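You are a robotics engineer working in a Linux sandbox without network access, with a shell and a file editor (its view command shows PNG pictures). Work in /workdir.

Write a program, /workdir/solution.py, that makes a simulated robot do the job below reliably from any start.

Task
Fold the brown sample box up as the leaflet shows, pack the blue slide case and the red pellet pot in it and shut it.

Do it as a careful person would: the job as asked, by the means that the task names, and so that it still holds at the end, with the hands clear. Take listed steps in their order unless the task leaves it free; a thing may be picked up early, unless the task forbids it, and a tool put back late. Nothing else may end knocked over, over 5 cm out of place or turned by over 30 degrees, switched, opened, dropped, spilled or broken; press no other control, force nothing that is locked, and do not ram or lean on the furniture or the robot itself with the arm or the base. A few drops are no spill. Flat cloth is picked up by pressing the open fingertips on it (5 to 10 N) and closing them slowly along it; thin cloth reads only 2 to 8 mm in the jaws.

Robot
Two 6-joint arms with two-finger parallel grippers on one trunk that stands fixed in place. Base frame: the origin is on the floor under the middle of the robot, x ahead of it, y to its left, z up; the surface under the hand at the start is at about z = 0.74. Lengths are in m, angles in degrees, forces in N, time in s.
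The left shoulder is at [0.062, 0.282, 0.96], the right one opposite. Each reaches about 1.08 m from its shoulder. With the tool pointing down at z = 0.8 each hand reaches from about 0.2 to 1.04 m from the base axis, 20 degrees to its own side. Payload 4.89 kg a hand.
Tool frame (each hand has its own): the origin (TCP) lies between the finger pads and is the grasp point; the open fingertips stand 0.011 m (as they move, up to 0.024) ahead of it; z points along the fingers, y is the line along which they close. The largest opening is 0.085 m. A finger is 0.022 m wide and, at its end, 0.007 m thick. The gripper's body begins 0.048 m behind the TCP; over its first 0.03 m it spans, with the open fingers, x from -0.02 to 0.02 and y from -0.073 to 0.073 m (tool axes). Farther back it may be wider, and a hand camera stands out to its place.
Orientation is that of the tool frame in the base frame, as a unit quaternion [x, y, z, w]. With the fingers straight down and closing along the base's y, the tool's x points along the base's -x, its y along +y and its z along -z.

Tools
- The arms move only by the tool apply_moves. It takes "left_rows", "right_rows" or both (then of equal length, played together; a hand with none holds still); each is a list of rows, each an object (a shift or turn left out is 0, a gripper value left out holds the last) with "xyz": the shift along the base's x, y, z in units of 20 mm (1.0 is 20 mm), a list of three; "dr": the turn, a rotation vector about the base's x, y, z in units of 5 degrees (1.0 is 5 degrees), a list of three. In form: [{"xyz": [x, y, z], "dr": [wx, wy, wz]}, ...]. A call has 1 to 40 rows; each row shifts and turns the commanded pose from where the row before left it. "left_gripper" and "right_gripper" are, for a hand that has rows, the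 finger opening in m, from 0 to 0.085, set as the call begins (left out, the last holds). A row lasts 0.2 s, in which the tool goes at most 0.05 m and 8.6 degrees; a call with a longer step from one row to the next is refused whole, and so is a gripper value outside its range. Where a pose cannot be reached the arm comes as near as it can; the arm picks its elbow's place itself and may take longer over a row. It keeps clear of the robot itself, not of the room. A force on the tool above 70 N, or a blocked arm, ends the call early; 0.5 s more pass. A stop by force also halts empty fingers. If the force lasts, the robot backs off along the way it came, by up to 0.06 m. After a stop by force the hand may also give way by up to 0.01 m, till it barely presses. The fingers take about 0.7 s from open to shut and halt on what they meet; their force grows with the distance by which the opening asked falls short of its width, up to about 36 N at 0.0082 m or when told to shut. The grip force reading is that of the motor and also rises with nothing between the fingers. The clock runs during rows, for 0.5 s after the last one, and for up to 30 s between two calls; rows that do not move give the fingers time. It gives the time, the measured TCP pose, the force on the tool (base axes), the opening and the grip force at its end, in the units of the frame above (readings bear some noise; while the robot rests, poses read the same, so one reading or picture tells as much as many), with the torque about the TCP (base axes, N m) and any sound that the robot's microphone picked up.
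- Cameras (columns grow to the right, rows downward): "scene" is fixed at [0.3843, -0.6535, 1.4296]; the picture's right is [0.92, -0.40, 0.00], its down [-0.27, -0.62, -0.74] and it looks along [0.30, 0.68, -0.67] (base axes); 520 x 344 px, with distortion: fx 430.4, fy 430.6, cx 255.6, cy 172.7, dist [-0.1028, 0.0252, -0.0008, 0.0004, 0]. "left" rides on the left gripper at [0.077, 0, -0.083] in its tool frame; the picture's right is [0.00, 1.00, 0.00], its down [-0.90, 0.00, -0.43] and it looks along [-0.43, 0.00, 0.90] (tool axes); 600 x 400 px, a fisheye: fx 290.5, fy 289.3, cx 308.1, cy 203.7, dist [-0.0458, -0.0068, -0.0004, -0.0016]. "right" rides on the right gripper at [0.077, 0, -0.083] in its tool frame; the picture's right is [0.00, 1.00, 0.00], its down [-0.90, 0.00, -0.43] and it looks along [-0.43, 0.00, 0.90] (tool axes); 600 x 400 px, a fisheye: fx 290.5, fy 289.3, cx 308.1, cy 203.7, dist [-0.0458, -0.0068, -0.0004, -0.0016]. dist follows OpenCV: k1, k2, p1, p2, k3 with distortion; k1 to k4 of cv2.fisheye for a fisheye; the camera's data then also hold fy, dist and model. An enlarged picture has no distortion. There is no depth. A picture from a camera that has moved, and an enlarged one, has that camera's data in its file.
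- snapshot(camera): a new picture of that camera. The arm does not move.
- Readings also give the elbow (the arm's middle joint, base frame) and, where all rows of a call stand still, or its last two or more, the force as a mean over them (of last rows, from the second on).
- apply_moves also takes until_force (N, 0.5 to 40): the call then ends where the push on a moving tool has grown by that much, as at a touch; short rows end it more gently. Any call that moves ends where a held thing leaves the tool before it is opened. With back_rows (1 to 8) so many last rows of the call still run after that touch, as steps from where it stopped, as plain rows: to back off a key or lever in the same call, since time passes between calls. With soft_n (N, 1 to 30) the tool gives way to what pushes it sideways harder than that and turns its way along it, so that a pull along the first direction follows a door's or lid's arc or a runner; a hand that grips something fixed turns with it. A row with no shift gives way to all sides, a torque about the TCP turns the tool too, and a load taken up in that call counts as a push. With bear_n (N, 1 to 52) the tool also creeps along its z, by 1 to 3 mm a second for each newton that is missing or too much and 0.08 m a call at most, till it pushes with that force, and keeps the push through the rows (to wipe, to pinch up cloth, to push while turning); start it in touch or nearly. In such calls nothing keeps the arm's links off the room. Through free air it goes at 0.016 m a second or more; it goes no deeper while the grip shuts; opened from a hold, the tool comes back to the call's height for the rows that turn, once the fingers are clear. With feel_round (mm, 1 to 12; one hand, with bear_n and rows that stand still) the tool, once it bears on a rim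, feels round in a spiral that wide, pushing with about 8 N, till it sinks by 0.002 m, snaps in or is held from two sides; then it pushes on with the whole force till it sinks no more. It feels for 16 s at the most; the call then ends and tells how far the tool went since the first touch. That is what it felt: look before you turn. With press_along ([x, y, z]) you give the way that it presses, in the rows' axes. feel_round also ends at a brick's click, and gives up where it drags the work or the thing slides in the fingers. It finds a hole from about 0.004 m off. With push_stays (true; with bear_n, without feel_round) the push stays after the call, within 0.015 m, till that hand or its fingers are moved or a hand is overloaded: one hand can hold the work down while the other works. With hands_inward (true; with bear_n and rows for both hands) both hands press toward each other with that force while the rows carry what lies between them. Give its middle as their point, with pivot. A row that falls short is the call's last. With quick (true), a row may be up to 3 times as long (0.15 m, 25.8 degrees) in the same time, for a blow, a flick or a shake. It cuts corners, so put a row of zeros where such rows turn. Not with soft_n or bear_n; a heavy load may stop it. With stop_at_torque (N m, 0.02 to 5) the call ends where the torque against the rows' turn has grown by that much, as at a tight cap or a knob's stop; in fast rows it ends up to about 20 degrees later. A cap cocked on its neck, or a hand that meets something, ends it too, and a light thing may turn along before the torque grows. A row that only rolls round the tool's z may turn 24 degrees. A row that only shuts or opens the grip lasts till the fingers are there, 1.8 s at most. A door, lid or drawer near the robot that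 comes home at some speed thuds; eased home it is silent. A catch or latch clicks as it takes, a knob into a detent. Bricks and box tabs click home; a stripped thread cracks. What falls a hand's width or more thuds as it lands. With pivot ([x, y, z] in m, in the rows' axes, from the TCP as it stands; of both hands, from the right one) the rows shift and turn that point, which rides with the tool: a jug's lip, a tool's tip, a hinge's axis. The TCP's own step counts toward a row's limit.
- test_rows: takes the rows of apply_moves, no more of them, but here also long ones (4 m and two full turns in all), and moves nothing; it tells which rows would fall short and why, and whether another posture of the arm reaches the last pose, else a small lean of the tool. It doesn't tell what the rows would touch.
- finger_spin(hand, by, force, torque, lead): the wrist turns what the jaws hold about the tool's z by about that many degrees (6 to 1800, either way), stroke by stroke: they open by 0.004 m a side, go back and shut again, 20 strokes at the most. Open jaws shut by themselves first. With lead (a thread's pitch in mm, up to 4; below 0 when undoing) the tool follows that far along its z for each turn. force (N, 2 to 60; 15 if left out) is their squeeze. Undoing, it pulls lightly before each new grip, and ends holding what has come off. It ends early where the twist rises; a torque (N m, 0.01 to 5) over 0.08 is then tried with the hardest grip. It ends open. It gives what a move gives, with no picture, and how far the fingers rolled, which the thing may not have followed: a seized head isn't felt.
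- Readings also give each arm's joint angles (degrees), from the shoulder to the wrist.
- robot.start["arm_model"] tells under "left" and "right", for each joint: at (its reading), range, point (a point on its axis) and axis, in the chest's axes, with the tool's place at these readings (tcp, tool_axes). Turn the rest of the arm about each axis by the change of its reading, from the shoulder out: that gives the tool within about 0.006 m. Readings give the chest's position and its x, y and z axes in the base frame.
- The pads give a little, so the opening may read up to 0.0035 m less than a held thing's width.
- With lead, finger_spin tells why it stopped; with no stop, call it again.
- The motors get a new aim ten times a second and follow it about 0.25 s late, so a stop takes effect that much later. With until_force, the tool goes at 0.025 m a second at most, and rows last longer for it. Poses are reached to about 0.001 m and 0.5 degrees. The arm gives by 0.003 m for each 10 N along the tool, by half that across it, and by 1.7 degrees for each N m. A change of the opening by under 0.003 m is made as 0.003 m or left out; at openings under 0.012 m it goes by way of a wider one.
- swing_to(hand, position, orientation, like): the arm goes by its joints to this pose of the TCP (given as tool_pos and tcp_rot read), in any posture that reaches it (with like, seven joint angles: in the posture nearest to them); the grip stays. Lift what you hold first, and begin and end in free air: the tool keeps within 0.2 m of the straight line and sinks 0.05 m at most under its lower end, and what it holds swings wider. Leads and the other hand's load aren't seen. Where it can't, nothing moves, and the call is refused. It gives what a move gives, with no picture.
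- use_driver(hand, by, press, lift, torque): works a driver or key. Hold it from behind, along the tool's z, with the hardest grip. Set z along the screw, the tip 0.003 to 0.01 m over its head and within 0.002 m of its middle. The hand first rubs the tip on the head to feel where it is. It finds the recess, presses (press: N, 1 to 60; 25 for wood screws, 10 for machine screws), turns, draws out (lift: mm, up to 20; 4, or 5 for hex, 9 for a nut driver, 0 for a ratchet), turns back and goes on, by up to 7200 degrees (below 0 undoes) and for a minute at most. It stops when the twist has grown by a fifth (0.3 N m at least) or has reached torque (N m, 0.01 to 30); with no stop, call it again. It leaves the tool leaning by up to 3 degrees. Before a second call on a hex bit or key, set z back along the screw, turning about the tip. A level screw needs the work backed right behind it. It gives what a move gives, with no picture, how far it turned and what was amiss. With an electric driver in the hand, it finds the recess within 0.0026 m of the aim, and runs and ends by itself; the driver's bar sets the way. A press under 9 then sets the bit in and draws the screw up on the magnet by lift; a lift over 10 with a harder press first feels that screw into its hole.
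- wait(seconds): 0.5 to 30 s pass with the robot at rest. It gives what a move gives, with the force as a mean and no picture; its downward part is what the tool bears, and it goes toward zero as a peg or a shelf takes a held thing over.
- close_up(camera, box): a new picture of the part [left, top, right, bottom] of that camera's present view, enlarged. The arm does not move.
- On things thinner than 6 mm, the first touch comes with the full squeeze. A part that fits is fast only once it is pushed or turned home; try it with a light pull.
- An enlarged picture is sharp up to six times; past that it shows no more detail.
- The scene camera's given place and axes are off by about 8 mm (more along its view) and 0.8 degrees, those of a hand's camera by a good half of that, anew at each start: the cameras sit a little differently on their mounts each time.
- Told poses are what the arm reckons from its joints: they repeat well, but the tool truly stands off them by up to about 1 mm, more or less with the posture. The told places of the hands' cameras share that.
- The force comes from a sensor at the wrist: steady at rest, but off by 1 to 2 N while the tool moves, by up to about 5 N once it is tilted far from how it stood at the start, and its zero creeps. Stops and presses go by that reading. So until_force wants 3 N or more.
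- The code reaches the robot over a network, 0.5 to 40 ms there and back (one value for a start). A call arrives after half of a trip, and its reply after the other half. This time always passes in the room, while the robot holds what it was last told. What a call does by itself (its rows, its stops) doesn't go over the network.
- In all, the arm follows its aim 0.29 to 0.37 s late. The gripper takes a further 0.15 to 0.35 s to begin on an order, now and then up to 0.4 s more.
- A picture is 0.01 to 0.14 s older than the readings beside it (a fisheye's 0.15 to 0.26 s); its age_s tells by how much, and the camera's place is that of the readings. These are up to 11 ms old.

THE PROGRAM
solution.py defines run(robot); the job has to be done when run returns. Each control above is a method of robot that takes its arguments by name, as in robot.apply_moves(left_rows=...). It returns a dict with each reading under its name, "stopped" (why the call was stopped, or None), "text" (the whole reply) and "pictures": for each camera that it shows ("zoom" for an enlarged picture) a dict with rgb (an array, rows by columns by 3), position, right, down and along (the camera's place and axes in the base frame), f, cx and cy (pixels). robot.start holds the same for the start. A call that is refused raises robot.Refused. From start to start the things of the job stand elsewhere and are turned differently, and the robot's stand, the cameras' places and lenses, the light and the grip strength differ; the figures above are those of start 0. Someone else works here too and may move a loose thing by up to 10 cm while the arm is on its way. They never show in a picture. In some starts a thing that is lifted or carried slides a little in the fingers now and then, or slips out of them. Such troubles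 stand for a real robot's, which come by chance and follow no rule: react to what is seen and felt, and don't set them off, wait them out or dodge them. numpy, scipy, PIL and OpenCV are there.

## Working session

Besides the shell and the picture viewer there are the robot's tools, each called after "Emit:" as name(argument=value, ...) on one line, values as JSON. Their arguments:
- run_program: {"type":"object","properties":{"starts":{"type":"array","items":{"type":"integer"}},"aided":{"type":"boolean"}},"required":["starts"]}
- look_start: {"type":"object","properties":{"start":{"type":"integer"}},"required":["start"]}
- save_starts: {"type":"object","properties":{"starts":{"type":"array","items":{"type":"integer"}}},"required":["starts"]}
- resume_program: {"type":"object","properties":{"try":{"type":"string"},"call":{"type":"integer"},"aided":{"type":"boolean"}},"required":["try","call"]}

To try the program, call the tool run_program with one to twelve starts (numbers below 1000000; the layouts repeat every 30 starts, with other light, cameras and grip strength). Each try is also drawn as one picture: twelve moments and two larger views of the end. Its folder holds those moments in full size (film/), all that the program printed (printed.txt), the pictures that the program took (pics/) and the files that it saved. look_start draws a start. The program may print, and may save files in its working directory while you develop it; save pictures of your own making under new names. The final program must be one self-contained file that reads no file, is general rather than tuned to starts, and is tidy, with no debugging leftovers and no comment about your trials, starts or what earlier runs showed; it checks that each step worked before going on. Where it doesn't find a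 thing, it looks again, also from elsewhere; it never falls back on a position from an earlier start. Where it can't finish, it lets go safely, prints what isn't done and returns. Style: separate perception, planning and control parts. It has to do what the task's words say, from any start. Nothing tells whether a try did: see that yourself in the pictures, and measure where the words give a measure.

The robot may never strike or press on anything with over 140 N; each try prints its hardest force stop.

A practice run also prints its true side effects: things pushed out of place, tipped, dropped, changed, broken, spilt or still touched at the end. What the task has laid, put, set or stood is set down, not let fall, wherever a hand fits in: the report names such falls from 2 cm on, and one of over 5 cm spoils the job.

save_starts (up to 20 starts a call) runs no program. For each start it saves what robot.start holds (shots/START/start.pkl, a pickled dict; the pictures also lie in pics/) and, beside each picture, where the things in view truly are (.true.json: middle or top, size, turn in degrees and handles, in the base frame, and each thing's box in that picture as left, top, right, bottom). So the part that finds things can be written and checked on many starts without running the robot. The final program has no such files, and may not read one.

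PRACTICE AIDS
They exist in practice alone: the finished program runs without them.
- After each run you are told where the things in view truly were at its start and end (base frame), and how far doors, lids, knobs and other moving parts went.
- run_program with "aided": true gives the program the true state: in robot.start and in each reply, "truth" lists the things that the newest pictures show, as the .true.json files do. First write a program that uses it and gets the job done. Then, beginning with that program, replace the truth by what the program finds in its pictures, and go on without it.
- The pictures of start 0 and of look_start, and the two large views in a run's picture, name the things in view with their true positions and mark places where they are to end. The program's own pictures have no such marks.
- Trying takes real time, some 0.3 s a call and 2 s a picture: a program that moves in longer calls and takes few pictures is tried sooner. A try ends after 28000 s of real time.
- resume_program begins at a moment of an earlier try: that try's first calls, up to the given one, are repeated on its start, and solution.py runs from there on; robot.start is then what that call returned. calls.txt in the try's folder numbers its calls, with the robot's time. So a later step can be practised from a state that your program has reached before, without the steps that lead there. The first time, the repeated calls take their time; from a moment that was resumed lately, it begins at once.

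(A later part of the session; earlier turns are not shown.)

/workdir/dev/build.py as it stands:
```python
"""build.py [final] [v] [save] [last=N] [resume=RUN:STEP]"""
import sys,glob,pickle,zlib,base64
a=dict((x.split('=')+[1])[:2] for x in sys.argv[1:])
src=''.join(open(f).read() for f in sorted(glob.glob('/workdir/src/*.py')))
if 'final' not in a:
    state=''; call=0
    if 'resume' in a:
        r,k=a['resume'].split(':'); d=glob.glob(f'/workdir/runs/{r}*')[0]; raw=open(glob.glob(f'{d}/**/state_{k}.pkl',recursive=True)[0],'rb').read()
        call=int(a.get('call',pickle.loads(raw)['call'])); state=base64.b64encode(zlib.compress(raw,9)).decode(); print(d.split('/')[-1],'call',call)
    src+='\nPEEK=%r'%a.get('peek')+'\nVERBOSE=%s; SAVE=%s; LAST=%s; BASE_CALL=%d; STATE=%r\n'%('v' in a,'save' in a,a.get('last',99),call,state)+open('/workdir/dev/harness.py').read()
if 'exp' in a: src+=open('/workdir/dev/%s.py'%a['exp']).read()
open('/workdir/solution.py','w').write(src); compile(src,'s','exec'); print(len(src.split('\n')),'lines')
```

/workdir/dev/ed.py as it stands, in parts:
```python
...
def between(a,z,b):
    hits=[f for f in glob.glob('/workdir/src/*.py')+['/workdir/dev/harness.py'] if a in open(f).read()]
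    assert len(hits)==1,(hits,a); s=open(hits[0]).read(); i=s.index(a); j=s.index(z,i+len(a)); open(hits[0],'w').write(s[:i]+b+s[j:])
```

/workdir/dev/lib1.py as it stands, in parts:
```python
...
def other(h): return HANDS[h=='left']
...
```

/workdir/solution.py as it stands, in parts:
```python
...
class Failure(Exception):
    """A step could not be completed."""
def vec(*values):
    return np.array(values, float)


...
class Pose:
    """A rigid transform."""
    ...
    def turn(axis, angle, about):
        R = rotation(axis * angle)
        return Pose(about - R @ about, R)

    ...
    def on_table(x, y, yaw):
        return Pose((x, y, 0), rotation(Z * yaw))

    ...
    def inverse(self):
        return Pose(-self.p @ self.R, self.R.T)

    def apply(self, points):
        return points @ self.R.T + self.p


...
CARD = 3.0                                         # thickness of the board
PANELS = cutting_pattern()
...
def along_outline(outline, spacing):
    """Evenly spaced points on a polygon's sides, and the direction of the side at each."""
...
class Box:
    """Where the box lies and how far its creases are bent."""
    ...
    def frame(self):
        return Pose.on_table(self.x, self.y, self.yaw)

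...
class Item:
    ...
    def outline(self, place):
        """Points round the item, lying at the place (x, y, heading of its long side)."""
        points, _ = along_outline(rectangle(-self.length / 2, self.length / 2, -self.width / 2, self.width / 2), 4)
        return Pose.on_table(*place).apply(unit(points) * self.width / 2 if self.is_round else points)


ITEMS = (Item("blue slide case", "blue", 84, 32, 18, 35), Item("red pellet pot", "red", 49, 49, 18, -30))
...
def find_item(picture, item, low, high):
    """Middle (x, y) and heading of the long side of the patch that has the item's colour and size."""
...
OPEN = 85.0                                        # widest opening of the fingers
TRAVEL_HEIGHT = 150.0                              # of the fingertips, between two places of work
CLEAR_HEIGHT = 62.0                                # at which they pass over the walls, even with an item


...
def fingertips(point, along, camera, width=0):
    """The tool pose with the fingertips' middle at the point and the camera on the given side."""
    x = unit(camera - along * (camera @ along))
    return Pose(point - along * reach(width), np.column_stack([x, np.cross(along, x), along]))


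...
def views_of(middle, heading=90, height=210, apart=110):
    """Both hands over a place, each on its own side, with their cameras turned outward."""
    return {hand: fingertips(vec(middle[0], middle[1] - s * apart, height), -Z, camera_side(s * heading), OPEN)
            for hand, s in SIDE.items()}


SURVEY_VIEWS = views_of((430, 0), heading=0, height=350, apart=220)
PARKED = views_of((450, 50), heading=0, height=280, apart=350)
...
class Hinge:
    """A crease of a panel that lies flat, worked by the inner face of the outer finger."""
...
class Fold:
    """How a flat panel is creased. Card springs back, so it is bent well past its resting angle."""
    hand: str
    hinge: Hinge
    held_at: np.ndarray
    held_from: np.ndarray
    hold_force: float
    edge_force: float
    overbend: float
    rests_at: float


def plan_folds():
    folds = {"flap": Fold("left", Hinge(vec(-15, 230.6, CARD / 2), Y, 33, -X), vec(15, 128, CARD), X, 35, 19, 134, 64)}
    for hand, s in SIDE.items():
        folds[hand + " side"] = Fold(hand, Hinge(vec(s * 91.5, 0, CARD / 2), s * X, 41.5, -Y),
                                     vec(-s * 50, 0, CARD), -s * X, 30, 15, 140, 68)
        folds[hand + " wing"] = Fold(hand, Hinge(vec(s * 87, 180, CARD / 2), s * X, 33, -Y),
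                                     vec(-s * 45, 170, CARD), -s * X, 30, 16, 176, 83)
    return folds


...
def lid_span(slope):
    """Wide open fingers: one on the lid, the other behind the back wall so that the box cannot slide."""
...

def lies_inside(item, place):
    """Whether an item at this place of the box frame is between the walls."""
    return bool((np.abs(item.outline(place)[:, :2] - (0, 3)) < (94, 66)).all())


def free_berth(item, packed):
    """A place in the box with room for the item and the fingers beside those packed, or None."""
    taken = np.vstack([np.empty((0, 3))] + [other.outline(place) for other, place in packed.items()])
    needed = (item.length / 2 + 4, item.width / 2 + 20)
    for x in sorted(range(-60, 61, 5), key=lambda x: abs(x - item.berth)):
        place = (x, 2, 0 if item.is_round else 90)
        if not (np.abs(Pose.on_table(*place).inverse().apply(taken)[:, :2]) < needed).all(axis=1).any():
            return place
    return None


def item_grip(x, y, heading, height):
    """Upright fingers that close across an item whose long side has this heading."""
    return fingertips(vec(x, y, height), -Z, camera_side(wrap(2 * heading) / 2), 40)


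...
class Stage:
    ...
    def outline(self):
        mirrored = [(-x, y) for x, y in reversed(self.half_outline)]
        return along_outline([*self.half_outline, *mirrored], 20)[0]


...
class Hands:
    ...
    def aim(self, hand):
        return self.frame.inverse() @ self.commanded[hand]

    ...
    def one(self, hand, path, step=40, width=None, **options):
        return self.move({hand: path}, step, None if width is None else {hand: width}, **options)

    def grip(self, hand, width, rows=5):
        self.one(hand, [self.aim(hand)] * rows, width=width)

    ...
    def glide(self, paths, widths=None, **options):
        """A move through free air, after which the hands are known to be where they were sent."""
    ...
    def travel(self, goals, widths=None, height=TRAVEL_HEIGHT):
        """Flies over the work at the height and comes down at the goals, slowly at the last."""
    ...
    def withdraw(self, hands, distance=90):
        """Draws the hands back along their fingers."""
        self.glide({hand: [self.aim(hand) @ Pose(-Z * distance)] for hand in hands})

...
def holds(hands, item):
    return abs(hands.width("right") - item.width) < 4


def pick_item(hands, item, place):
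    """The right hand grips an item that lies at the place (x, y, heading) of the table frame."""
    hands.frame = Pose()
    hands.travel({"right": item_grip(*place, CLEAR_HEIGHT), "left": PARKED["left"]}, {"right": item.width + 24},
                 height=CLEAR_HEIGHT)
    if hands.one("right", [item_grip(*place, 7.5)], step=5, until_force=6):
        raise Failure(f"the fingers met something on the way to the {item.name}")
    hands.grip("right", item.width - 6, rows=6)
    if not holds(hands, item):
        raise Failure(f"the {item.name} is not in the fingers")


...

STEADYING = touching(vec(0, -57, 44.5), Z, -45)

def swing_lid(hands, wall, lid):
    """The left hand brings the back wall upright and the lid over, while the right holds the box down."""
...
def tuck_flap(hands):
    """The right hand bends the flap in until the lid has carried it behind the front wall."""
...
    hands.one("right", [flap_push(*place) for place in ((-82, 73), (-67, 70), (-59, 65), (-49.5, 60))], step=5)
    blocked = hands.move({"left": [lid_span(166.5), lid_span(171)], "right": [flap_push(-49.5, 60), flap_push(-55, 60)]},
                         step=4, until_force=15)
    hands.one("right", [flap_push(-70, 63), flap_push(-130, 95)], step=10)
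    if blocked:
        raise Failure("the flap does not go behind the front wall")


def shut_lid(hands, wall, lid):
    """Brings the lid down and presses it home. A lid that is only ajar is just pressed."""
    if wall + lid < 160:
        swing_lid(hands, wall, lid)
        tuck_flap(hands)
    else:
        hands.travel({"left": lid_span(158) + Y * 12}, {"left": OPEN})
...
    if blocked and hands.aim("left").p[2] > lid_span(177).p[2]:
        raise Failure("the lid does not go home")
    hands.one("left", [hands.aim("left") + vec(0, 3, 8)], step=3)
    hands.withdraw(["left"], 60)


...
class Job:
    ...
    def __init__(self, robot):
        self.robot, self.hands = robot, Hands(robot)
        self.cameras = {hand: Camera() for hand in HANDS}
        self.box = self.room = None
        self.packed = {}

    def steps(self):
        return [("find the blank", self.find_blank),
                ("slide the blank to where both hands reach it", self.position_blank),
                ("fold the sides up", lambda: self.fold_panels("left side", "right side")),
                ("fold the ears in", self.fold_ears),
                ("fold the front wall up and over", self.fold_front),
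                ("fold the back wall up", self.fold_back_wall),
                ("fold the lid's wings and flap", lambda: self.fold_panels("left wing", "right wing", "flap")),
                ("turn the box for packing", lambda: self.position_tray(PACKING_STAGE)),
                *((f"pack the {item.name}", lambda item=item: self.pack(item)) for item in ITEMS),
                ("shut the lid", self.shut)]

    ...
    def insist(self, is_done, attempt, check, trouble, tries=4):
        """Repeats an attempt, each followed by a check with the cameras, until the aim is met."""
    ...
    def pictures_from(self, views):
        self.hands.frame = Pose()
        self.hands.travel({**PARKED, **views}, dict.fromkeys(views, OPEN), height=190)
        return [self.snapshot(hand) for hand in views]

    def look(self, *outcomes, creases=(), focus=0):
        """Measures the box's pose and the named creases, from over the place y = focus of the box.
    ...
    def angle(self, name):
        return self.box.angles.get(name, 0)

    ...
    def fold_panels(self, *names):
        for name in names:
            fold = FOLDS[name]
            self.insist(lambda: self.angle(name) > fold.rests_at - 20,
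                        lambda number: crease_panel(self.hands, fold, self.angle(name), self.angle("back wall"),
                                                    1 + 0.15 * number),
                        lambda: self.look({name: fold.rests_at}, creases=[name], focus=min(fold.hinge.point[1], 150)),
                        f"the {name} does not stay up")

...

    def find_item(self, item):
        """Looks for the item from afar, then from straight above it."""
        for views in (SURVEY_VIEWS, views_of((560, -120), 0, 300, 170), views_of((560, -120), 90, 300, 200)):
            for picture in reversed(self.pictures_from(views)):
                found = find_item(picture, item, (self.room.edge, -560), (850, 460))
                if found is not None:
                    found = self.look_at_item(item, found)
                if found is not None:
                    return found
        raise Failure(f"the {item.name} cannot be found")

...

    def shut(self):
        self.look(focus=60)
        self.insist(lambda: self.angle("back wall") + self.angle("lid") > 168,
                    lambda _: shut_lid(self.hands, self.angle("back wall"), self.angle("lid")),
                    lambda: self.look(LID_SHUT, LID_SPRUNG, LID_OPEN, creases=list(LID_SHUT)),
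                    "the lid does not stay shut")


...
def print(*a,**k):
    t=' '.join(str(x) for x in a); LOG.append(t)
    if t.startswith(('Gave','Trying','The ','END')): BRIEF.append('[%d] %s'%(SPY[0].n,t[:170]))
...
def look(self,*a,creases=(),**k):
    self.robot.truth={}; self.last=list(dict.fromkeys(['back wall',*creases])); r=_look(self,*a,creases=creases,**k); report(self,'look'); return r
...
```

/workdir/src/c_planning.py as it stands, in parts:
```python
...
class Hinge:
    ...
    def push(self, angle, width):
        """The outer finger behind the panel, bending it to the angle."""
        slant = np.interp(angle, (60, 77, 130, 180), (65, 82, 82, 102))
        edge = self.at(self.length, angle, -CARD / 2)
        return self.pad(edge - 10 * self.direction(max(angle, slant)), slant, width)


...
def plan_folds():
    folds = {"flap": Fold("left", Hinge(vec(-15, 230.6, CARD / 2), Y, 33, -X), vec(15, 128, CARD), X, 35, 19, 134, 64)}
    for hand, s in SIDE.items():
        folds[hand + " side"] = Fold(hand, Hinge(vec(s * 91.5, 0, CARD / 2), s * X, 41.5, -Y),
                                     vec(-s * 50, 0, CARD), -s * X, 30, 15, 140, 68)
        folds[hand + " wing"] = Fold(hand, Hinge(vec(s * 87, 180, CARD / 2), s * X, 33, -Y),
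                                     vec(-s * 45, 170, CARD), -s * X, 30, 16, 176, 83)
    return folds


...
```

```bash
cd /workdir && cp -r src tmp/src_backup_0102 && python3 - <<'E'
import sys; sys.path.insert(0,'dev'); from ed import *
sub('np.interp(angle, (60, 77, 130, 180), (65, 82, 82, 102))','np.interp(angle, (60, 77, 130, 145), (65, 82, 82, 88))')
sub('-s * X, 30, 16, 176, 83)','-s * X, 30, 16, 176, 90)')
E
python3 dev/build.py v save resume=060_start0:6 last=6
```

```text
060_start0 call 164
1605 lines
```

Emit:
resume_program(try="060_start0", call=164, aided=true)

```text
start 0: the program ran to its end; ended at 444 s after 69 calls; force stops 0; side effects: none; picture: runs/061_start0/film.png
truly, at the start (base frame, m): brown sample box middle [0.517, 0.131, 0.741], turned -108.0 degrees; blue slide case middle [0.563, -0.196, 0.753], turned 62.0 degrees; brown sample box inside top [0.519, 0.13, 0.743], turned -108.0 degrees; red pellet pot middle [0.627, -0.236, 0.753], turned 48.0 degrees; brown sample box left back ear middle [0.635, 0.21, 0.741], turned to 0.0 degrees (shut 90.0, open 0.0); brown sample box left lid wing middle [0.713, 0.174, 0.741], turned to 0.0 degrees (shut 90.0, open 0.0); brown sample box left side middle [0.552, 0.237, 0.741], turned to 0.0 degrees (shut 90.0, open 0.0); brown sample box lid middle [0.678, 0.078, 0.741], turned to -0.0 degrees (shut 90.0, open 0.0); brown sample box back wall middle [0.6, 0.104, 0.741], turned to -0.0 degrees (shut 90.0, open 0.0); brown sample box left front ear middle [0.468, 0.265, 0.741], turned to -0.0 degrees (shut 90.0, open 0.0); brown sample box lid flap middle [0.752, 0.054, 0.741], turned to 0.0 degrees (shut 90.0, open 0.0); grey sample tray middle [0.597,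 -0.217, 0.744], turned 58.0 degrees; brown sample box front wall middle [0.434, 0.158, 0.741], turned to -0.0 degrees (shut 90.0, open 0.0); brown sample box right lid wing middle [0.649, -0.02, 0.741], turned to 0.0 degrees (shut 90.0, open 0.0); brown sample box wall top middle [0.412, 0.166, 0.741], turned to -0.0 degrees (shut 90.0, open 0.0); brown sample box right back ear middle [0.564, -0.002, 0.741], turned to 0.0 degrees (shut 90.0, open 0.0)
truly, at the end (base frame, m): brown sample box middle [0.511, 0.148, 0.779], turned -73.0 degrees; blue slide case middle [0.563, -0.196, 0.753], turned 62.0 degrees; brown sample box inside top [0.513, 0.148, 0.779], turned -73.0 degrees; red pellet pot middle [0.627, -0.236, 0.753], turned 48.0 degrees; brown sample box right side middle [0.548, 0.063, 0.796], turned to 88.8 degrees (shut 90.0, open 0.0); brown sample box left lid wing middle [0.639, 0.278, 0.757], turned to 85.5 degrees (shut 90.0, open 0.0); brown sample box wall top middle [0.482, 0.139, 0.848], turned to 88.5 degrees (shut 90.0, open 0.0); brown sample box right back ear middle [0.594, 0.101, 0.759], turned to 82.9 degrees (shut 90.0, open 0.0); brown sample box right lid wing middle [0.69, 0.109, 0.757], turned to 84.6 degrees (shut 90.0, open 0.0); brown sample box inner wall middle [0.475, 0.137, 0.829], turned to 90.5 degrees (shut 90.0, open 0.0); brown sample box front wall middle [0.469, 0.135, 0.833], turned to 89.3 degrees (shut 90.0, open 0.0); brown sample box left side middle [0.496, 0.239, 0.796], turned to 89.6 degrees (shut 90.0, open 0.0); brown sample box left back ear middle [0.554, 0.232, 0.759], turned to 84.0 degrees (shut 90.0, open 0.0); brown sample box lid flap middle [0.729, 0.213, 0.755], turned to 58.7 degrees (shut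 90.0, open 0.0); brown sample box lid middle [0.662, 0.193, 0.742], turned to 0.0 degrees (shut 90.0, open 0.0); brown sample box back wall middle [0.584, 0.17, 0.741], turned to 33.8 degrees (shut 90.0, open 0.0)
truly, parts that move: brown sample box left back ear turns from 90 (shut) to 0 (open) degrees: 0 at the start, -0.8 to 159.1 on the way, 84 at the end; brown sample box left lid wing turns from 90 (shut) to 0 (open) degrees: 0 at the start, 0 to 167.1 on the way, 85.5 at the end; brown sample box left side turns from 90 (shut) to 0 (open) degrees: 0 at the start, 0 to 134.6 on the way, 89.6 at the end; brown sample box lid turns from 90 (shut) to 0 (open) degrees: -0 at the start, -0 to 0.1 on the way, 0 at the end; brown sample box back wall turns from 90 (shut) to 0 (open) degrees: -0 at the start, -0.2 to 89.5 on the way, 33.8 at the end; brown sample box left front ear turns from 90 (shut) to 0 (open) degrees: -0 at the start, -0.8 to 156.7 on the way, 89.5 at the end; brown sample box lid flap turns from 90 (shut) to 0 (open) degrees: 0 at the start, 0 to 117.7 on the way, 58.7 at the end; brown sample box front wall turns from 90 (shut) to 0 (open) degrees: -0 at the start, -0 to 91.5 on the way, 89.3 at the end
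```

```bash
cd /workdir && sed -e 's/ w0.0//g; s/  */ /g' $(ls -d runs/* | tail -1)/log.txt | cut -c1-170 | grep -E "look|w5[01]|stopped|Try"
```

```text
[185] look [501. 143.4 -73.1] down err [2.4 0.2 0.9] tilt 34 | BW 34 LW 86 | true LS 90 RS 89 FW 89 BW 34 LW 86 IW 90 WT 88 LBE 84 RBE 83 RFE 90
 [199] r [109.5 179.8 14.3] e[ 0. -0.1 0.2] F[-0.2 0.2 0.9] w50.5
 [200] r [ 39. 180.6 9.1] e[-0.2 0.6 3.5] F[0.9 1.2 5.5] w50.8
 [201] r [ 74.5 179.5 30.2] e[-0. -0.5 0.6] F[0.3 0.4 0.7] w50.5
[207] look [501.4 143.6 -73.1] down err [2.3 0.7 0.9] tilt 34 | BW 34 RW 86 | true LS 90 RS 89 FW 89 BW 34 LW 86 RW 85 IW 90 WT 88 LBE 84 RBE 83 RFE 90
 [226] l [-14.6 193.1 25. ] e[0.3 2. 3. ] F[0.4 2.7 4.1] w50.8
[233] look [501.1 143.4 -72.9] down | BW 34 FLAP 60 | true LS 90 RS 89 FW 89 FLAP 59 LW 86 RW 85 IW 90 WT 88 LBE 84 RBE 83 RFE 90
```

```bash
cd /workdir && python3 - <<'E'
import sys; sys.path.insert(0,'dev'); from ed import *
sub('-s * X, 30, 16, 176, 90)','-s * X, 30, 16, 187, 90)')
E
python3 dev/build.py v save resume=060_start0:6
```

```text
060_start0 call 164
1605 lines
```

Emit:
resume_program(try="060_start0", call=164, aided=true)

```text
start 0: the program ran to its end; ended at 611 s after 146 calls; force stops 0; side effects: none; picture: runs/062_start0/film.png
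truly, at the start (base frame, m): brown sample box middle [0.517, 0.131, 0.741], turned -108.0 degrees; blue slide case middle [0.563, -0.196, 0.753], turned 62.0 degrees; brown sample box inside top [0.519, 0.13, 0.743], turned -108.0 degrees; red pellet pot middle [0.627, -0.236, 0.753], turned 48.0 degrees; brown sample box left back ear middle [0.635, 0.21, 0.741], turned to 0.0 degrees (shut 90.0, open 0.0); brown sample box left lid wing middle [0.713, 0.174, 0.741], turned to 0.0 degrees (shut 90.0, open 0.0); brown sample box left side middle [0.552, 0.237, 0.741], turned to 0.0 degrees (shut 90.0, open 0.0); brown sample box lid middle [0.678, 0.078, 0.741], turned to -0.0 degrees (shut 90.0, open 0.0); brown sample box back wall middle [0.6, 0.104, 0.741], turned to -0.0 degrees (shut 90.0, open 0.0); brown sample box left front ear middle [0.468, 0.265, 0.741], turned to -0.0 degrees (shut 90.0, open 0.0); brown sample box lid flap middle [0.752, 0.054, 0.741], turned to 0.0 degrees (shut 90.0, open 0.0); grey sample tray middle [0.597, -0.217, 0.744], turned 58.0 degrees; brown sample box front wall middle [0.434, 0.158, 0.741], turned to -0.0 degrees (shut 90.0, open 0.0); brown sample box right lid wing middle [0.649, -0.02, 0.741], turned to 0.0 degrees (shut 90.0, open 0.0); brown sample box wall top middle [0.412, 0.166, 0.741], turned to -0.0 degrees (shut 90.0, open 0.0); brown sample box right back ear middle [0.564, -0.002, 0.741], turned to 0.0 degrees (shut 90.0, open 0.0)
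truly, at the end (base frame, m): brown sample box inside top [0.521, 0.096, 0.743], turned 1.0 degrees; brown sample box wall top middle [0.522, 0.031, 0.783], turned to 88.5 degrees (shut 90.0, open 0.0); brown sample box front wall middle [0.522, 0.028, 0.762], turned to 89.3 degrees (shut 90.0, open 0.0); brown sample box back wall middle [0.52, 0.162, 0.762], turned to 87.7 degrees (shut 90.0, open 0.0); brown sample box inner wall middle [0.522, 0.035, 0.763], turned to 90.5 degrees (shut 90.0, open 0.0); brown sample box lid flap middle [0.522, 0.039, 0.764], turned to 86.0 degrees (shut 90.0, open 0.0); brown sample box lid middle [0.521, 0.101, 0.781], turned to 93.6 degrees (shut 90.0, open 0.0); brown sample box left lid wing middle [0.434, 0.098, 0.766], turned to 89.0 degrees (shut 90.0, open 0.0); brown sample box right side middle [0.613, 0.096, 0.762], turned to 89.2 degrees (shut 90.0, open 0.0); brown sample box left side middle [0.429, 0.094, 0.762], turned to 89.9 degrees (shut 90.0, open 0.0); grey sample tray middle [0.597, -0.217, 0.744], turned 58.0 degrees
truly, parts that move: brown sample box left back ear turns from 90 (shut) to 0 (open) degrees: 0 at the start, 0 to 90.1 on the way, 89.4 at the end; brown sample box left lid wing turns from 90 (shut) to 0 (open) degrees: 0 at the start, 0 to 172 on the way, 89 at the end; brown sample box left side turns from 90 (shut) to 0 (open) degrees: 0 at the start, 0 to 90 on the way, 89.9 at the end; brown sample box lid turns from 90 (shut) to 0 (open) degrees: -0 at the start, -0 to 93.6 on the way, 93.6 at the end; brown sample box back wall turns from 90 (shut) to 0 (open) degrees: -0 at the start, -0 to 90.6 on the way, 87.7 at the end; brown sample box left front ear turns from 90 (shut) to 0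 (open) degrees: -0 at the start, -0 to -0 on the way, -0 at the end; brown sample box lid flap turns from 90 (shut) to 0 (open) degrees: 0 at the start, 0 to 118.1 on the way, 86 at the end; brown sample box front wall turns from 90 (shut) to 0 (open) degrees: -0 at the start, -0 to 89.3 on the way, 89.3 at the end
[307] The box is folded, packed and shut.
[310] END LS 90 RS 89 FW 89 BW 88 LID 94 FLAP 86 LW 89 RW 89 IW 90 WT 88 LBE 89 RBE 89
```

```bash
cd /workdir && L=$(ls -d runs/* | tail -1)/log.txt; sed -e 's/ w0.0//g; s/  */ /g' $L | cut -c1-170 | grep -E "look|w5[01]|stopped|Try" | head -14;  grep "== 10" -A22 $L | sed -e 's/ w0.0//g; s/  */ /g' | cut -c1-150
```

```text
 [180] l [-39. 180.3 5.7] e[0.1 0.3 4.5] F[-1.5 -2.1 8.8] w50.8
[187] look [500.8 143.2 -73. ] down err [ 1.5 0. -0. ] tilt 34 | BW 34 LW 89 | true LS 90 RS 89 FW 89 BW 34 LW 89 IW 90 WT 88 LBE 84 RBE 83
 [204] r [ 38.7 180.6 6.5] e[-0.4 0.5 5.3] F[ 2.2 -1.1 9.3] w50.8
[211] look [501. 143.2 -72.9] down err [1.5 0.2 0.1] tilt 34 | BW 34 RW 90 | true LS 90 RS 89 FW 89 BW 34 LW 89 RW 89 IW 90 WT 88 LBE 84 RBE 83
 [229] l [-15.1 253.8 14.2] e[-0.1 1. -0. ] F[ 0.2 -0.5 0.3] w50.5
 [230] l [-14.7 193.4 24.7] e[0.3 2.3 2.7] F[-0.8 3. 3.2] w50.8
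 [231] l [-15.3 225.8 27.9] e[-0.2 0.1 0.2] F[ 1. -0.7 0.6] w50.5
[237] look [500.4 143.7 -72.7] down err [ 0.9 -0.2 0.3] tilt 34 | BW 34 FLAP 60 | true LS 90 RS 89 FW 89 BW 34 FLAP 59 LW 89 RW 89 IW 90 WT 88 LBE 84 RBE 83
[250] look [522.5 98.1 0.5] err [ 2.1 -0.5 0.9] tilt 0 | BW 33 | true LS 90 RS 89 FW 89 BW 33 FLAP 59 LW 89 RW 89 IW 90 WT 88 LBE 84 RBE 83
 [261] stopped: stopped in row 9 (right hand): the force on the tool changed by as much as was asked; the commanded pose now lies on the row's line, as far along as t
[266] look [522.1 97.5 0.4] err [ 1.7 -1.1 0.8] tilt 0 | BW 33 | true LS 90 RS 89 FW 89 BW 33 FLAP 59 LW 89 RW 89 IW 90 WT 88 LBE 84 RBE 83
 [279] stopped: stopped in row 10 (right hand): the force on the tool changed by as much as was asked; the commanded pose now lies on the row's line, as far along as 
[284] look [522.2 97.6 0.5] err [ 1.8 -1. 0.8] tilt 0 | BW 33 | true LS 90 RS 89 FW 89 BW 33 FLAP 59 LW 89 RW 89 IW 90 WT 88 LBE 84 RBE 83
[289] look [522.3 97.5 0.5] err [ 1.8 -1.1 0.8] tilt 0 | BW 33 | true LS 90 RS 89 FW 89 BW 33 FLAP 59 LW 89 RW 89 IW 90 WT 88 LBE 84 RBE 83
== 10 shut the lid (call 286, 285 s real)
[289] look [522.3 97.5 0.5] err [ 1.8 -1.1 0.8] tilt 0 | BW 33 | true LS 90 RS 89 FW 89 BW 33 FLAP 59 LW 89 RW 89 IW 90 WT 88 LBE 84 RBE 83
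 [290] l [ -0.1 246.1 67.3] e[-0.2 -0.6 -0.5] F[-0.9 -0.3 0.5] r [ 0.6 -57.1 68. ] e[ 0.7 -0.2 -0.9] F[-0.6 -0.6 0.8]
 [291] r [ -0.2 -56.8 55.8] e[-0.3 0.2 0.8] F[-0. -0.1 0.8]
 [292] r [ -0.2 -56.9 47.6] e[-0.1 0. 1.4] F[-0.4 -1.2 4.4]
 [293] r [ -0.4 -56.6 46.5] e[-0.3 0.1 5.3] F[-2.5 -1.4 15.1]
 [294] l [-1.1 37.9 78.3] e[-1.1 -0.1 0.5] F[-0.7 0.8 3.4]
 [295] l [-0.6 43.5 90.2] e[-0.6 0. 0.7] F[-0.5 0.8 0.6] w85.3
 [296] l [-0.4 35.6 62. ] e[-0.4 0.3 1.5] F[-0.5 1.6 1.1] w85.6
 [297] r [ 0.1 -99.1 64. ] e[ 0.1 -0.9 -0.4] F[ 0.8 -0.4 -0.4]
 [298] l [-0.2 29.8 52.2] e[-0.2 0. 0.6] F[-0.8 0.9 1.5] w85.3
 [299] r [ 0.1 -54.4 54. ] e[ 0.2 -1.7 -0.4] F[ 0.2 -4.7 1. ]
 [300] l [-0.2 27.3 47.8] e[-0.2 -0.3 2. ] F[-0.4 1.7 2.6] w85.6 r [ -0.3 -58.6 53.3] e[-0.3 -0.3 -1.1] F[ 1.1 -0.8 -0.2]
 [301] r [ 0.7 -133.9 88.5] e[ 0.7 -0.7 -0.9] F[-0.1 -0.7 0.2]
 [302] l [-0.2 26. 38.4] e[-0.2 -0.1 1.3] F[-0.1 0.9 2.6] w85.3
 [303] l [-0.1 28.6 45.2] e[-0.1 -0.5 0.1] F[-0.1 -0.4 -0.2] w85.3
 [304] l [ -1.1 33. 105.4] e[-1.2 -0.3 0.4] F[-0.3 -0.2 0. ] w85.3
[307] look [521.5 94.2 1.4] err [ 0.6 -0.7 0.7] tilt 0 | BW 86 LID 92 FLAP 87 | true LS 90 RS 89 FW 89 BW 88 LID 94 FLAP 86 LW 89 RW 89 IW 90 WT 88 LB
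The box is folded, packed and shut.
END LS 90 RS 89 FW 89 BW 88 LID 94 FLAP 86 LW 89 RW 89 IW 90 WT 88 LBE 89 RBE 89
```

```bash
cd /workdir && python3 - <<'E'
import sys; sys.path.insert(0,'dev'); from ed import *
# folds
sub('''    rests_at: float
''','''    rests_at: float
    at_least: float
''')
sub('''    folds = {"flap": Fold("left", Hinge(vec(-15, 230.6, CARD / 2), Y, 33, -X), vec(15, 128, CARD), X, 35, 19, 134, 64)}''',
'''    folds = {"flap": Fold("left", Hinge(vec(-15, 230.6, CARD / 2), Y, 33, -X),
                          vec(15, 128, CARD), X, 35, 19, 136, 61, 50)}''')
sub('30, 15, 140, 68)','30, 15, 140, 68, 48)')
sub('30, 16, 187, 90)','30, 16, 187, 90, 81)')
sub('self.angle(name) > fold.rests_at - 20','self.angle(name) > fold.at_least')
# packing: planning
between('def lies_inside(item, place):','def free_berth(','''def items_inside(box, places):
    """The items that lie between the walls, with their places in the box frame."""
    local = {item: (*box.frame.inverse().apply(vec(x, y, 0))[:2], heading - box.yaw)
             for item, (x, y, heading) in places.items()}
    return {item: place for item, place in local.items()
            if (np.abs(item.outline(place)[:, :2] - (0, 3)) < (94, 66)).all()}


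''')
sub('''def item_grip(x, y, heading, height):''','''def finger_room(item, place, obstacles):
    """How wide the free strips are in which the fingers come down beside an item."""
    along, across, _ = np.abs(Pose.on_table(*place).inverse().apply(obstacles)).T
    return min(across[along < 16].min(initial=np.inf) - item.width / 2, AMPLE_ROOM)


def choose_move(box, places, turn):
    """The item to move next, where it is gripped, the room for the fingers there, and its goal.

    The first item is taken that has room enough; a round one is best gripped at the heading turn.
    An item that lies in the box and leaves no berth for the other is moved first."""
    packed = items_inside(box, places)
    loose = [item for item in ITEMS if item not in packed]
    if not all(free_berth(item, packed) for item in loose):
        loose, packed = list(packed), {}
    grips = []
    for item in loose:
        x, y, heading = places[item]
        others = [other.outline(place) for other, place in places.items() if other != item]
        obstacles = np.vstack([box.frame.apply(along_outline(PANELS["floor"][3], 4)[0]), *others])
        headings = sorted(range(-90, 90, 10), key=lambda h: abs(h - turn)) if item.is_round else [heading]
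        grips += [(item, (x, y, h), finger_room(item, (x, y, h), obstacles)) for h in headings]
    item, origin, room = max(grips, key=lambda grip: grip[2])
    x, y, heading = free_berth(item, packed)
    return item, origin, room, (*box.frame.apply(vec(x, y, 0))[:2], box.yaw + heading)


def item_grip(x, y, heading, height):''')
sub('''CLEAR_HEIGHT = 62.0                                # at which they pass over the walls, even with an item
''','''CLEAR_HEIGHT = 62.0                                # below which they may meet the walls
CARRY_HEIGHT = 56.5                                # at which a held item just passes over the walls
FINGER_ROOM, AMPLE_ROOM = 15.0, 26.0               # needed and wished for beside an item
''')
# packing: control
between('def pick_item(hands, item, place):','STEADYING =','''def pick_item(hands, item, place, room):
    """The right hand grips an item that lies at the place (x, y, heading) of the table frame."""
    hands.frame = Pose()
    opening = item.width + 2 * max(room - FINGER_ROOM, 4)
    hands.travel({"right": item_grip(*place, CLEAR_HEIGHT), "left": PARKED["left"]}, {"right": opening},
                 height=CLEAR_HEIGHT)
    if hands.one("right", [item_grip(*place, 9)], step=5, until_force=6):
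        raise Failure(f"the fingers met something on the way to the {item.name}")
    hands.grip("right", item.width - 6, rows=6)
    if not holds(hands, item):
        raise Failure(f"the {item.name} is not in the fingers")


def put_item(hands, item, place, highest):
    """Carries the held item over the walls and lets go once it stands, unless it stands too high."""
    hands.travel({"right": item_grip(*place, CARRY_HEIGHT)}, height=CARRY_HEIGHT)
    if not holds(hands, item):
        raise Failure(f"the {item.name} slipped out of the fingers")
    if not hands.one("right", [item_grip(*place, 21)], step=5, until_force=5):
        hands.one("right", [item_grip(*place, 2)], step=2, until_force=3)
    if holds(hands, item) and hands.aim("right").p[2] > item_grip(*place, highest).p[2]:
        raise Failure(f"something is in the way of the {item.name}")
    hands.grip("right", item.width + 14)
    hands.withdraw(["right"])


def carry_item(hands, item, origin, room, goal):
    """Moves an item. If it cannot be set down at the goal, it is put back."""
    pick_item(hands, item, origin, room)
    try:
        put_item(hands, item, goal, highest=20)
    except Failure:
        if holds(hands, item):
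            put_item(hands, item, origin, highest=CLEAR_HEIGHT)
        raise


''')
# shutting
sub('''    hands.one("left", [lid_span(slope) for slope in (153, 158, 162)], step=10)
''','''    if hands.one("left", [lid_span(slope) for slope in (153, 158, 162)], step=5, until_force=10):
        raise Failure("the wings do not go between the sides")
''')
between('def shut_lid(hands, wall, lid):','    hands.withdraw(["left"], 60)','''def press_lid(hands):
    """Presses the lid home, where the flap's spring holds it."""
    blocked = hands.one("left", [lid_span(slope) for slope in (173, 177, 180, 183)], step=4, until_force=12)
    if blocked and hands.aim("left").p[2] > lid_span(177).p[2]:
        raise Failure("the lid does not go home")


def shut_lid(hands, wall, lid):
    """Shuts the lid; one that is only ajar is just pressed. The hand leaves so that it may spring back."""
    try:
        if wall + lid < 160:
            swing_lid(hands, wall, lid)
            tuck_flap(hands)
        else:
            hands.travel({"left": lid_span(158) + Y * 12}, {"left": OPEN})
        press_lid(hands)
    finally:
        left = hands.aim("left")
        hands.one("left", [left + vec(0, 3, 8)], step=3)
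        hands.glide({"left": [left + vec(0, 50, 45), left + vec(0, 170, 70)]})
''')
sub('''left + vec(0, 170, 70)]})
    hands.withdraw(["left"], 60)
''','''left + vec(0, 170, 70)]})
''')
# job
sub('''        self.packed = {}
''','''        self.places = {}
''')
sub('''                *((f"pack the {item.name}", lambda item=item: self.pack(item)) for item in ITEMS),
''','''                ("pack the slide case and the pellet pot", self.pack),
''')
between('    def find_item(self, item):','    def shut(self):','''    def likely_places(self, item):
        """Where the item should be, and then where it shows from afar."""
        if item in self.places:
            yield self.places[item]
        for views in (SURVEY_VIEWS, views_of((560, -120), 0, 300, 170), views_of((560, -120), 90, 300, 200)):
            for picture in reversed(self.pictures_from(views)):
                place = find_item(picture, item, (self.room.edge, -560), (850, 460))
                if place is not None:
                    yield place

    def locate_items(self):
        """Measures each item's place from straight above it."""
        for item in reversed(ITEMS):
            for x, y, _ in self.likely_places(item):
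                picture, = self.pictures_from({"right": fingertips(vec(x + 50, y, 130), -Z, -X, OPEN)})
                place = find_item(picture, item, (x - 160, y - 160), (x + 160, y + 160))
                if place is not None:
                    self.places[item] = place
                    break
            else:
                raise Failure(f"the {item.name} cannot be found")

    def pack(self):
        def attempt(number):
            item, origin, room, goal = choose_move(self.box, self.places, turn=(0, 0, 70, -70)[number % 4])
            carry_item(self.hands, item, origin, room, goal)
            self.places[item] = goal

        def check():
            self.look(focus=60)
            self.locate_items()
        self.locate_items()
        self.insist(lambda: len(items_inside(self.box, self.places)) == len(ITEMS), attempt, check,
                    "an item does not get into the box", tries=10)

''')
E
python3 dev/build.py final; python3 - <<'E'
from solution import *
b=Box(520,99,0); c,p=ITEMS
for pl in ({c:(465,-142,157),p:(456,-192,0)},{c:(490,-125,157),p:(456,-192,0)},{c:(555,101,90),p:(456,-192,0)},{c:(490,-125,157),p:(520,101,0)},{c:(465,-142,157),p:(490,101,0)},{c:(520,101,30),p:(456,-192,0)}):
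    r=choose_move(b,pl,0); print(r[0].name,np.round(r[1]),round(r[2],1),np.round(r[3]))
E
python3 dev/build.py v save resume=060_start19:8
```

```text
1533 lines
red pellet pot [ 456 -192   50] 26.0 [490. 101.   0.]
blue slide case [ 490 -125  157] 26.0 [555. 101.  90.]
red pellet pot [ 456 -192    0] 26.0 [490. 101.   0.]
red pellet pot [520 101   0] 26.0 [490. 101.   0.]
blue slide case [ 465 -142  157] 26.0 [555. 101.  90.]
blue slide case [520 101  30] 26.0 [555. 101.  90.]
060_start19 call 236
1644 lines
```

```bash
cd /workdir; wc -l src/*.py; ls runs | tail -10; head -c 600 solution.py; tail -30 solution.py
```

```text
  191 src/a_geometry.py
  332 src/b_perception.py
  341 src/c_planning.py
  453 src/d_control.py
  215 src/e_job.py
 1532 total
058_start16
059_start16
060_start0
060_start15
060_start16
060_start18
060_start19
060_start4
061_start0
062_start0
"""Fold the sample box as its leaflet shows, pack the slide case and the pellet pot, and shut it.

Lengths are in mm, angles in degrees, forces in N. The table frame is the robot's base frame
lowered onto the table top. The box frame has its origin under the middle of the box's floor,
x to the box's right and y toward the lid.

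Parts: geometry, perception, planning, control, and the job that ties them together.
"""
import re
from dataclasses import dataclass, field, replace
from itertools import product

import cv2
import numpy as np
from scipy.optimize import least_squares
from scipy.spatial.            if i==0: report(self,'found'); print('  edge',self.room.edge,'mounts',*[c.mount for c in self.cameras.values()],'spots',*[choose_spot(self.room,st) for st in (TRAY_STAGE,LID_STAGE,PACKING_STAGE)])
            if i>=LAST: raise StopIteration
        return g
    return [(n,wrapped(i,n,f)) for i,(n,f) in enumerate(_steps(self))]
Job.steps=steps
SPY=[None]
def run(robot):
    try: run_(robot)
    finally: flush()
def run_(robot):
    import zlib
    s=SPY[0]=Spy(robot)
    if 'left_tool_pos' not in s.start: s.start=s.wait(seconds=0.5)
    job=Job(s); first=0
    if STATE:
        d=pickle.loads(zlib.decompress(base64.b64decode(STATE))); first=d['step']; job.box=Box(*d['box'])
        for h,(m,t) in d['cams'].items(): job.cameras[h].mount,job.cameras[h].table_tint=m,t
        job.room=Room.__new__(Room); job.room.__dict__.update(d['room'])
    try: job.run(first)
    except StopIteration: pass
    if LAST>20:
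        s.wait(seconds=5); s.truth={}; s.snapshot(camera='left'); s.snapshot(camera='right'); print('END',angles_text(s.truth))
def setup(robot):
    import zlib
    s=SPY[0]=Spy(robot)
    if 'left_tool_pos' not in s.start: s.start=s.wait(seconds=0.5)
    job=Job(s); d=pickle.loads(zlib.decompress(base64.b64decode(STATE))); job.box=Box(*d['box'])
    for h,(m,t) in d['cams'].items(): job.cameras[h].mount,job.cameras[h].table_tint=m,t
    job.room=Room.__new__(Room); job.room.__dict__.update(d['room']); job.hands.frame=job.box.frame
    return job,job.hands
```

Emit:
resume_program(try="060_start19", call=236, aided=true)

```text
start 19: the program ran to its end; ended at 637 s after 75 calls; force stops 0; side effects: none; picture: runs/063_start19/film.png
truly, at the start (base frame, m): brown sample box middle [0.552, 0.18, 0.741], turned -82.0 degrees; blue slide case middle [0.49, -0.125, 0.753], turned -23.0 degrees; brown sample box inside top [0.554, 0.181, 0.743], turned -82.0 degrees; red pellet pot middle [0.456, -0.192, 0.753], turned -37.0 degrees; grey sample tray middle [0.472, -0.16, 0.744], turned -27.0 degrees; brown sample box left back ear middle [0.623, 0.303, 0.741], turned to 0.0 degrees (shut 90.0, open 0.0); brown sample box left lid wing middle [0.709, 0.304, 0.741], turned to 0.0 degrees (shut 90.0, open 0.0); brown sample box left side middle [0.538, 0.292, 0.741], turned to 0.0 degrees (shut 90.0, open 0.0); brown sample box back wall middle [0.639, 0.192, 0.741], turned to -0.0 degrees (shut 90.0, open 0.0); brown sample box lid middle [0.72, 0.203, 0.741], turned to 0.0 degrees (shut 90.0, open 0.0); brown sample box right front ear middle [0.479, 0.058, 0.741], turned to -0.0 degrees (shut 90.0, open 0.0); brown sample box lid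 flap middle [0.797, 0.213, 0.741], turned to 0.0 degrees (shut 90.0, open 0.0); brown sample box left front ear middle [0.45, 0.28, 0.741], turned to -0.0 degrees (shut 90.0, open 0.0); brown sample box right side middle [0.567, 0.069, 0.741], turned to 0.0 degrees (shut 90.0, open 0.0); brown sample box right back ear middle [0.653, 0.081, 0.741], turned to 0.0 degrees (shut 90.0, open 0.0); brown sample box front wall middle [0.466, 0.169, 0.741], turned to -0.0 degrees (shut 90.0, open 0.0)
truly, at the end (base frame, m): brown sample box inside top [0.52, 0.098, 0.743], turned 0.0 degrees; brown sample box wall top middle [0.52, 0.033, 0.783], turned to 90.0 degrees (shut 90.0, open 0.0); brown sample box front wall middle [0.52, 0.03, 0.762], turned to 89.3 degrees (shut 90.0, open 0.0); brown sample box back wall middle [0.52, 0.164, 0.762], turned to 88.4 degrees (shut 90.0, open 0.0); brown sample box inner wall middle [0.52, 0.037, 0.762], turned to 89.0 degrees (shut 90.0, open 0.0); brown sample box lid flap middle [0.52, 0.041, 0.762], turned to 86.4 degrees (shut 90.0, open 0.0); brown sample box lid middle [0.52, 0.103, 0.781], turned to 93.4 degrees (shut 90.0, open 0.0); brown sample box left lid wing middle [0.433, 0.1, 0.765], turned to 89.3 degrees (shut 90.0, open 0.0); brown sample box right side middle [0.612, 0.097, 0.762], turned to 89.2 degrees (shut 90.0, open 0.0); brown sample box left side middle [0.428, 0.096, 0.762], turned to 89.6 degrees (shut 90.0, open 0.0); grey sample tray middle [0.472, -0.16, 0.744], turned -27.0 degrees
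truly, parts that move: brown sample box left back ear turns from 90 (shut) to 0 (open) degrees: 0 at the start, -1.8 to 158.1 on the way, 89.4 at the end; brown sample box left lid wing turns from 90 (shut) to 0 (open) degrees: 0 at the start, 0 to 162.4 on the way, 89.3 at the end; brown sample box left side turns from 90 (shut) to 0 (open) degrees: 0 at the start, 0 to 135.5 on the way, 89.6 at the end; brown sample box back wall turns from 90 (shut) to 0 (open) degrees: -0 at the start, -0.2 to 90.6 on the way, 88.4 at the end; brown sample box lid turns from 90 (shut) to 0 (open) degrees: 0 at the start, -0.1 to 93.4 on the way, 93.4 at the end; brown sample box right front ear turns from 90 (shut) to 0 (open) degrees: -0 at the start, -0 to 161.9 on the way, 89.5 at the end; brown sample box lid flap turns from 90 (shut) to 0 (open) degrees: 0 at the start, 0 to 119.1 on the way, 86.4 at the end; brown sample box left front ear turns from 90 (shut) to 0 (open) degrees: -0 at the start, -1.8 to 156.7 on the way, 89.5 at the end
[248] Trying again: the fingers met something on the way to the blue slide case
[308] The box is folded, packed and shut.
[311] END FW 89 BW 88 LID 93 FLAP 86 LW 89 RW 87 IW 89 WT 90 LBE 89 RBE 90 LFE 90 RFE 90
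```

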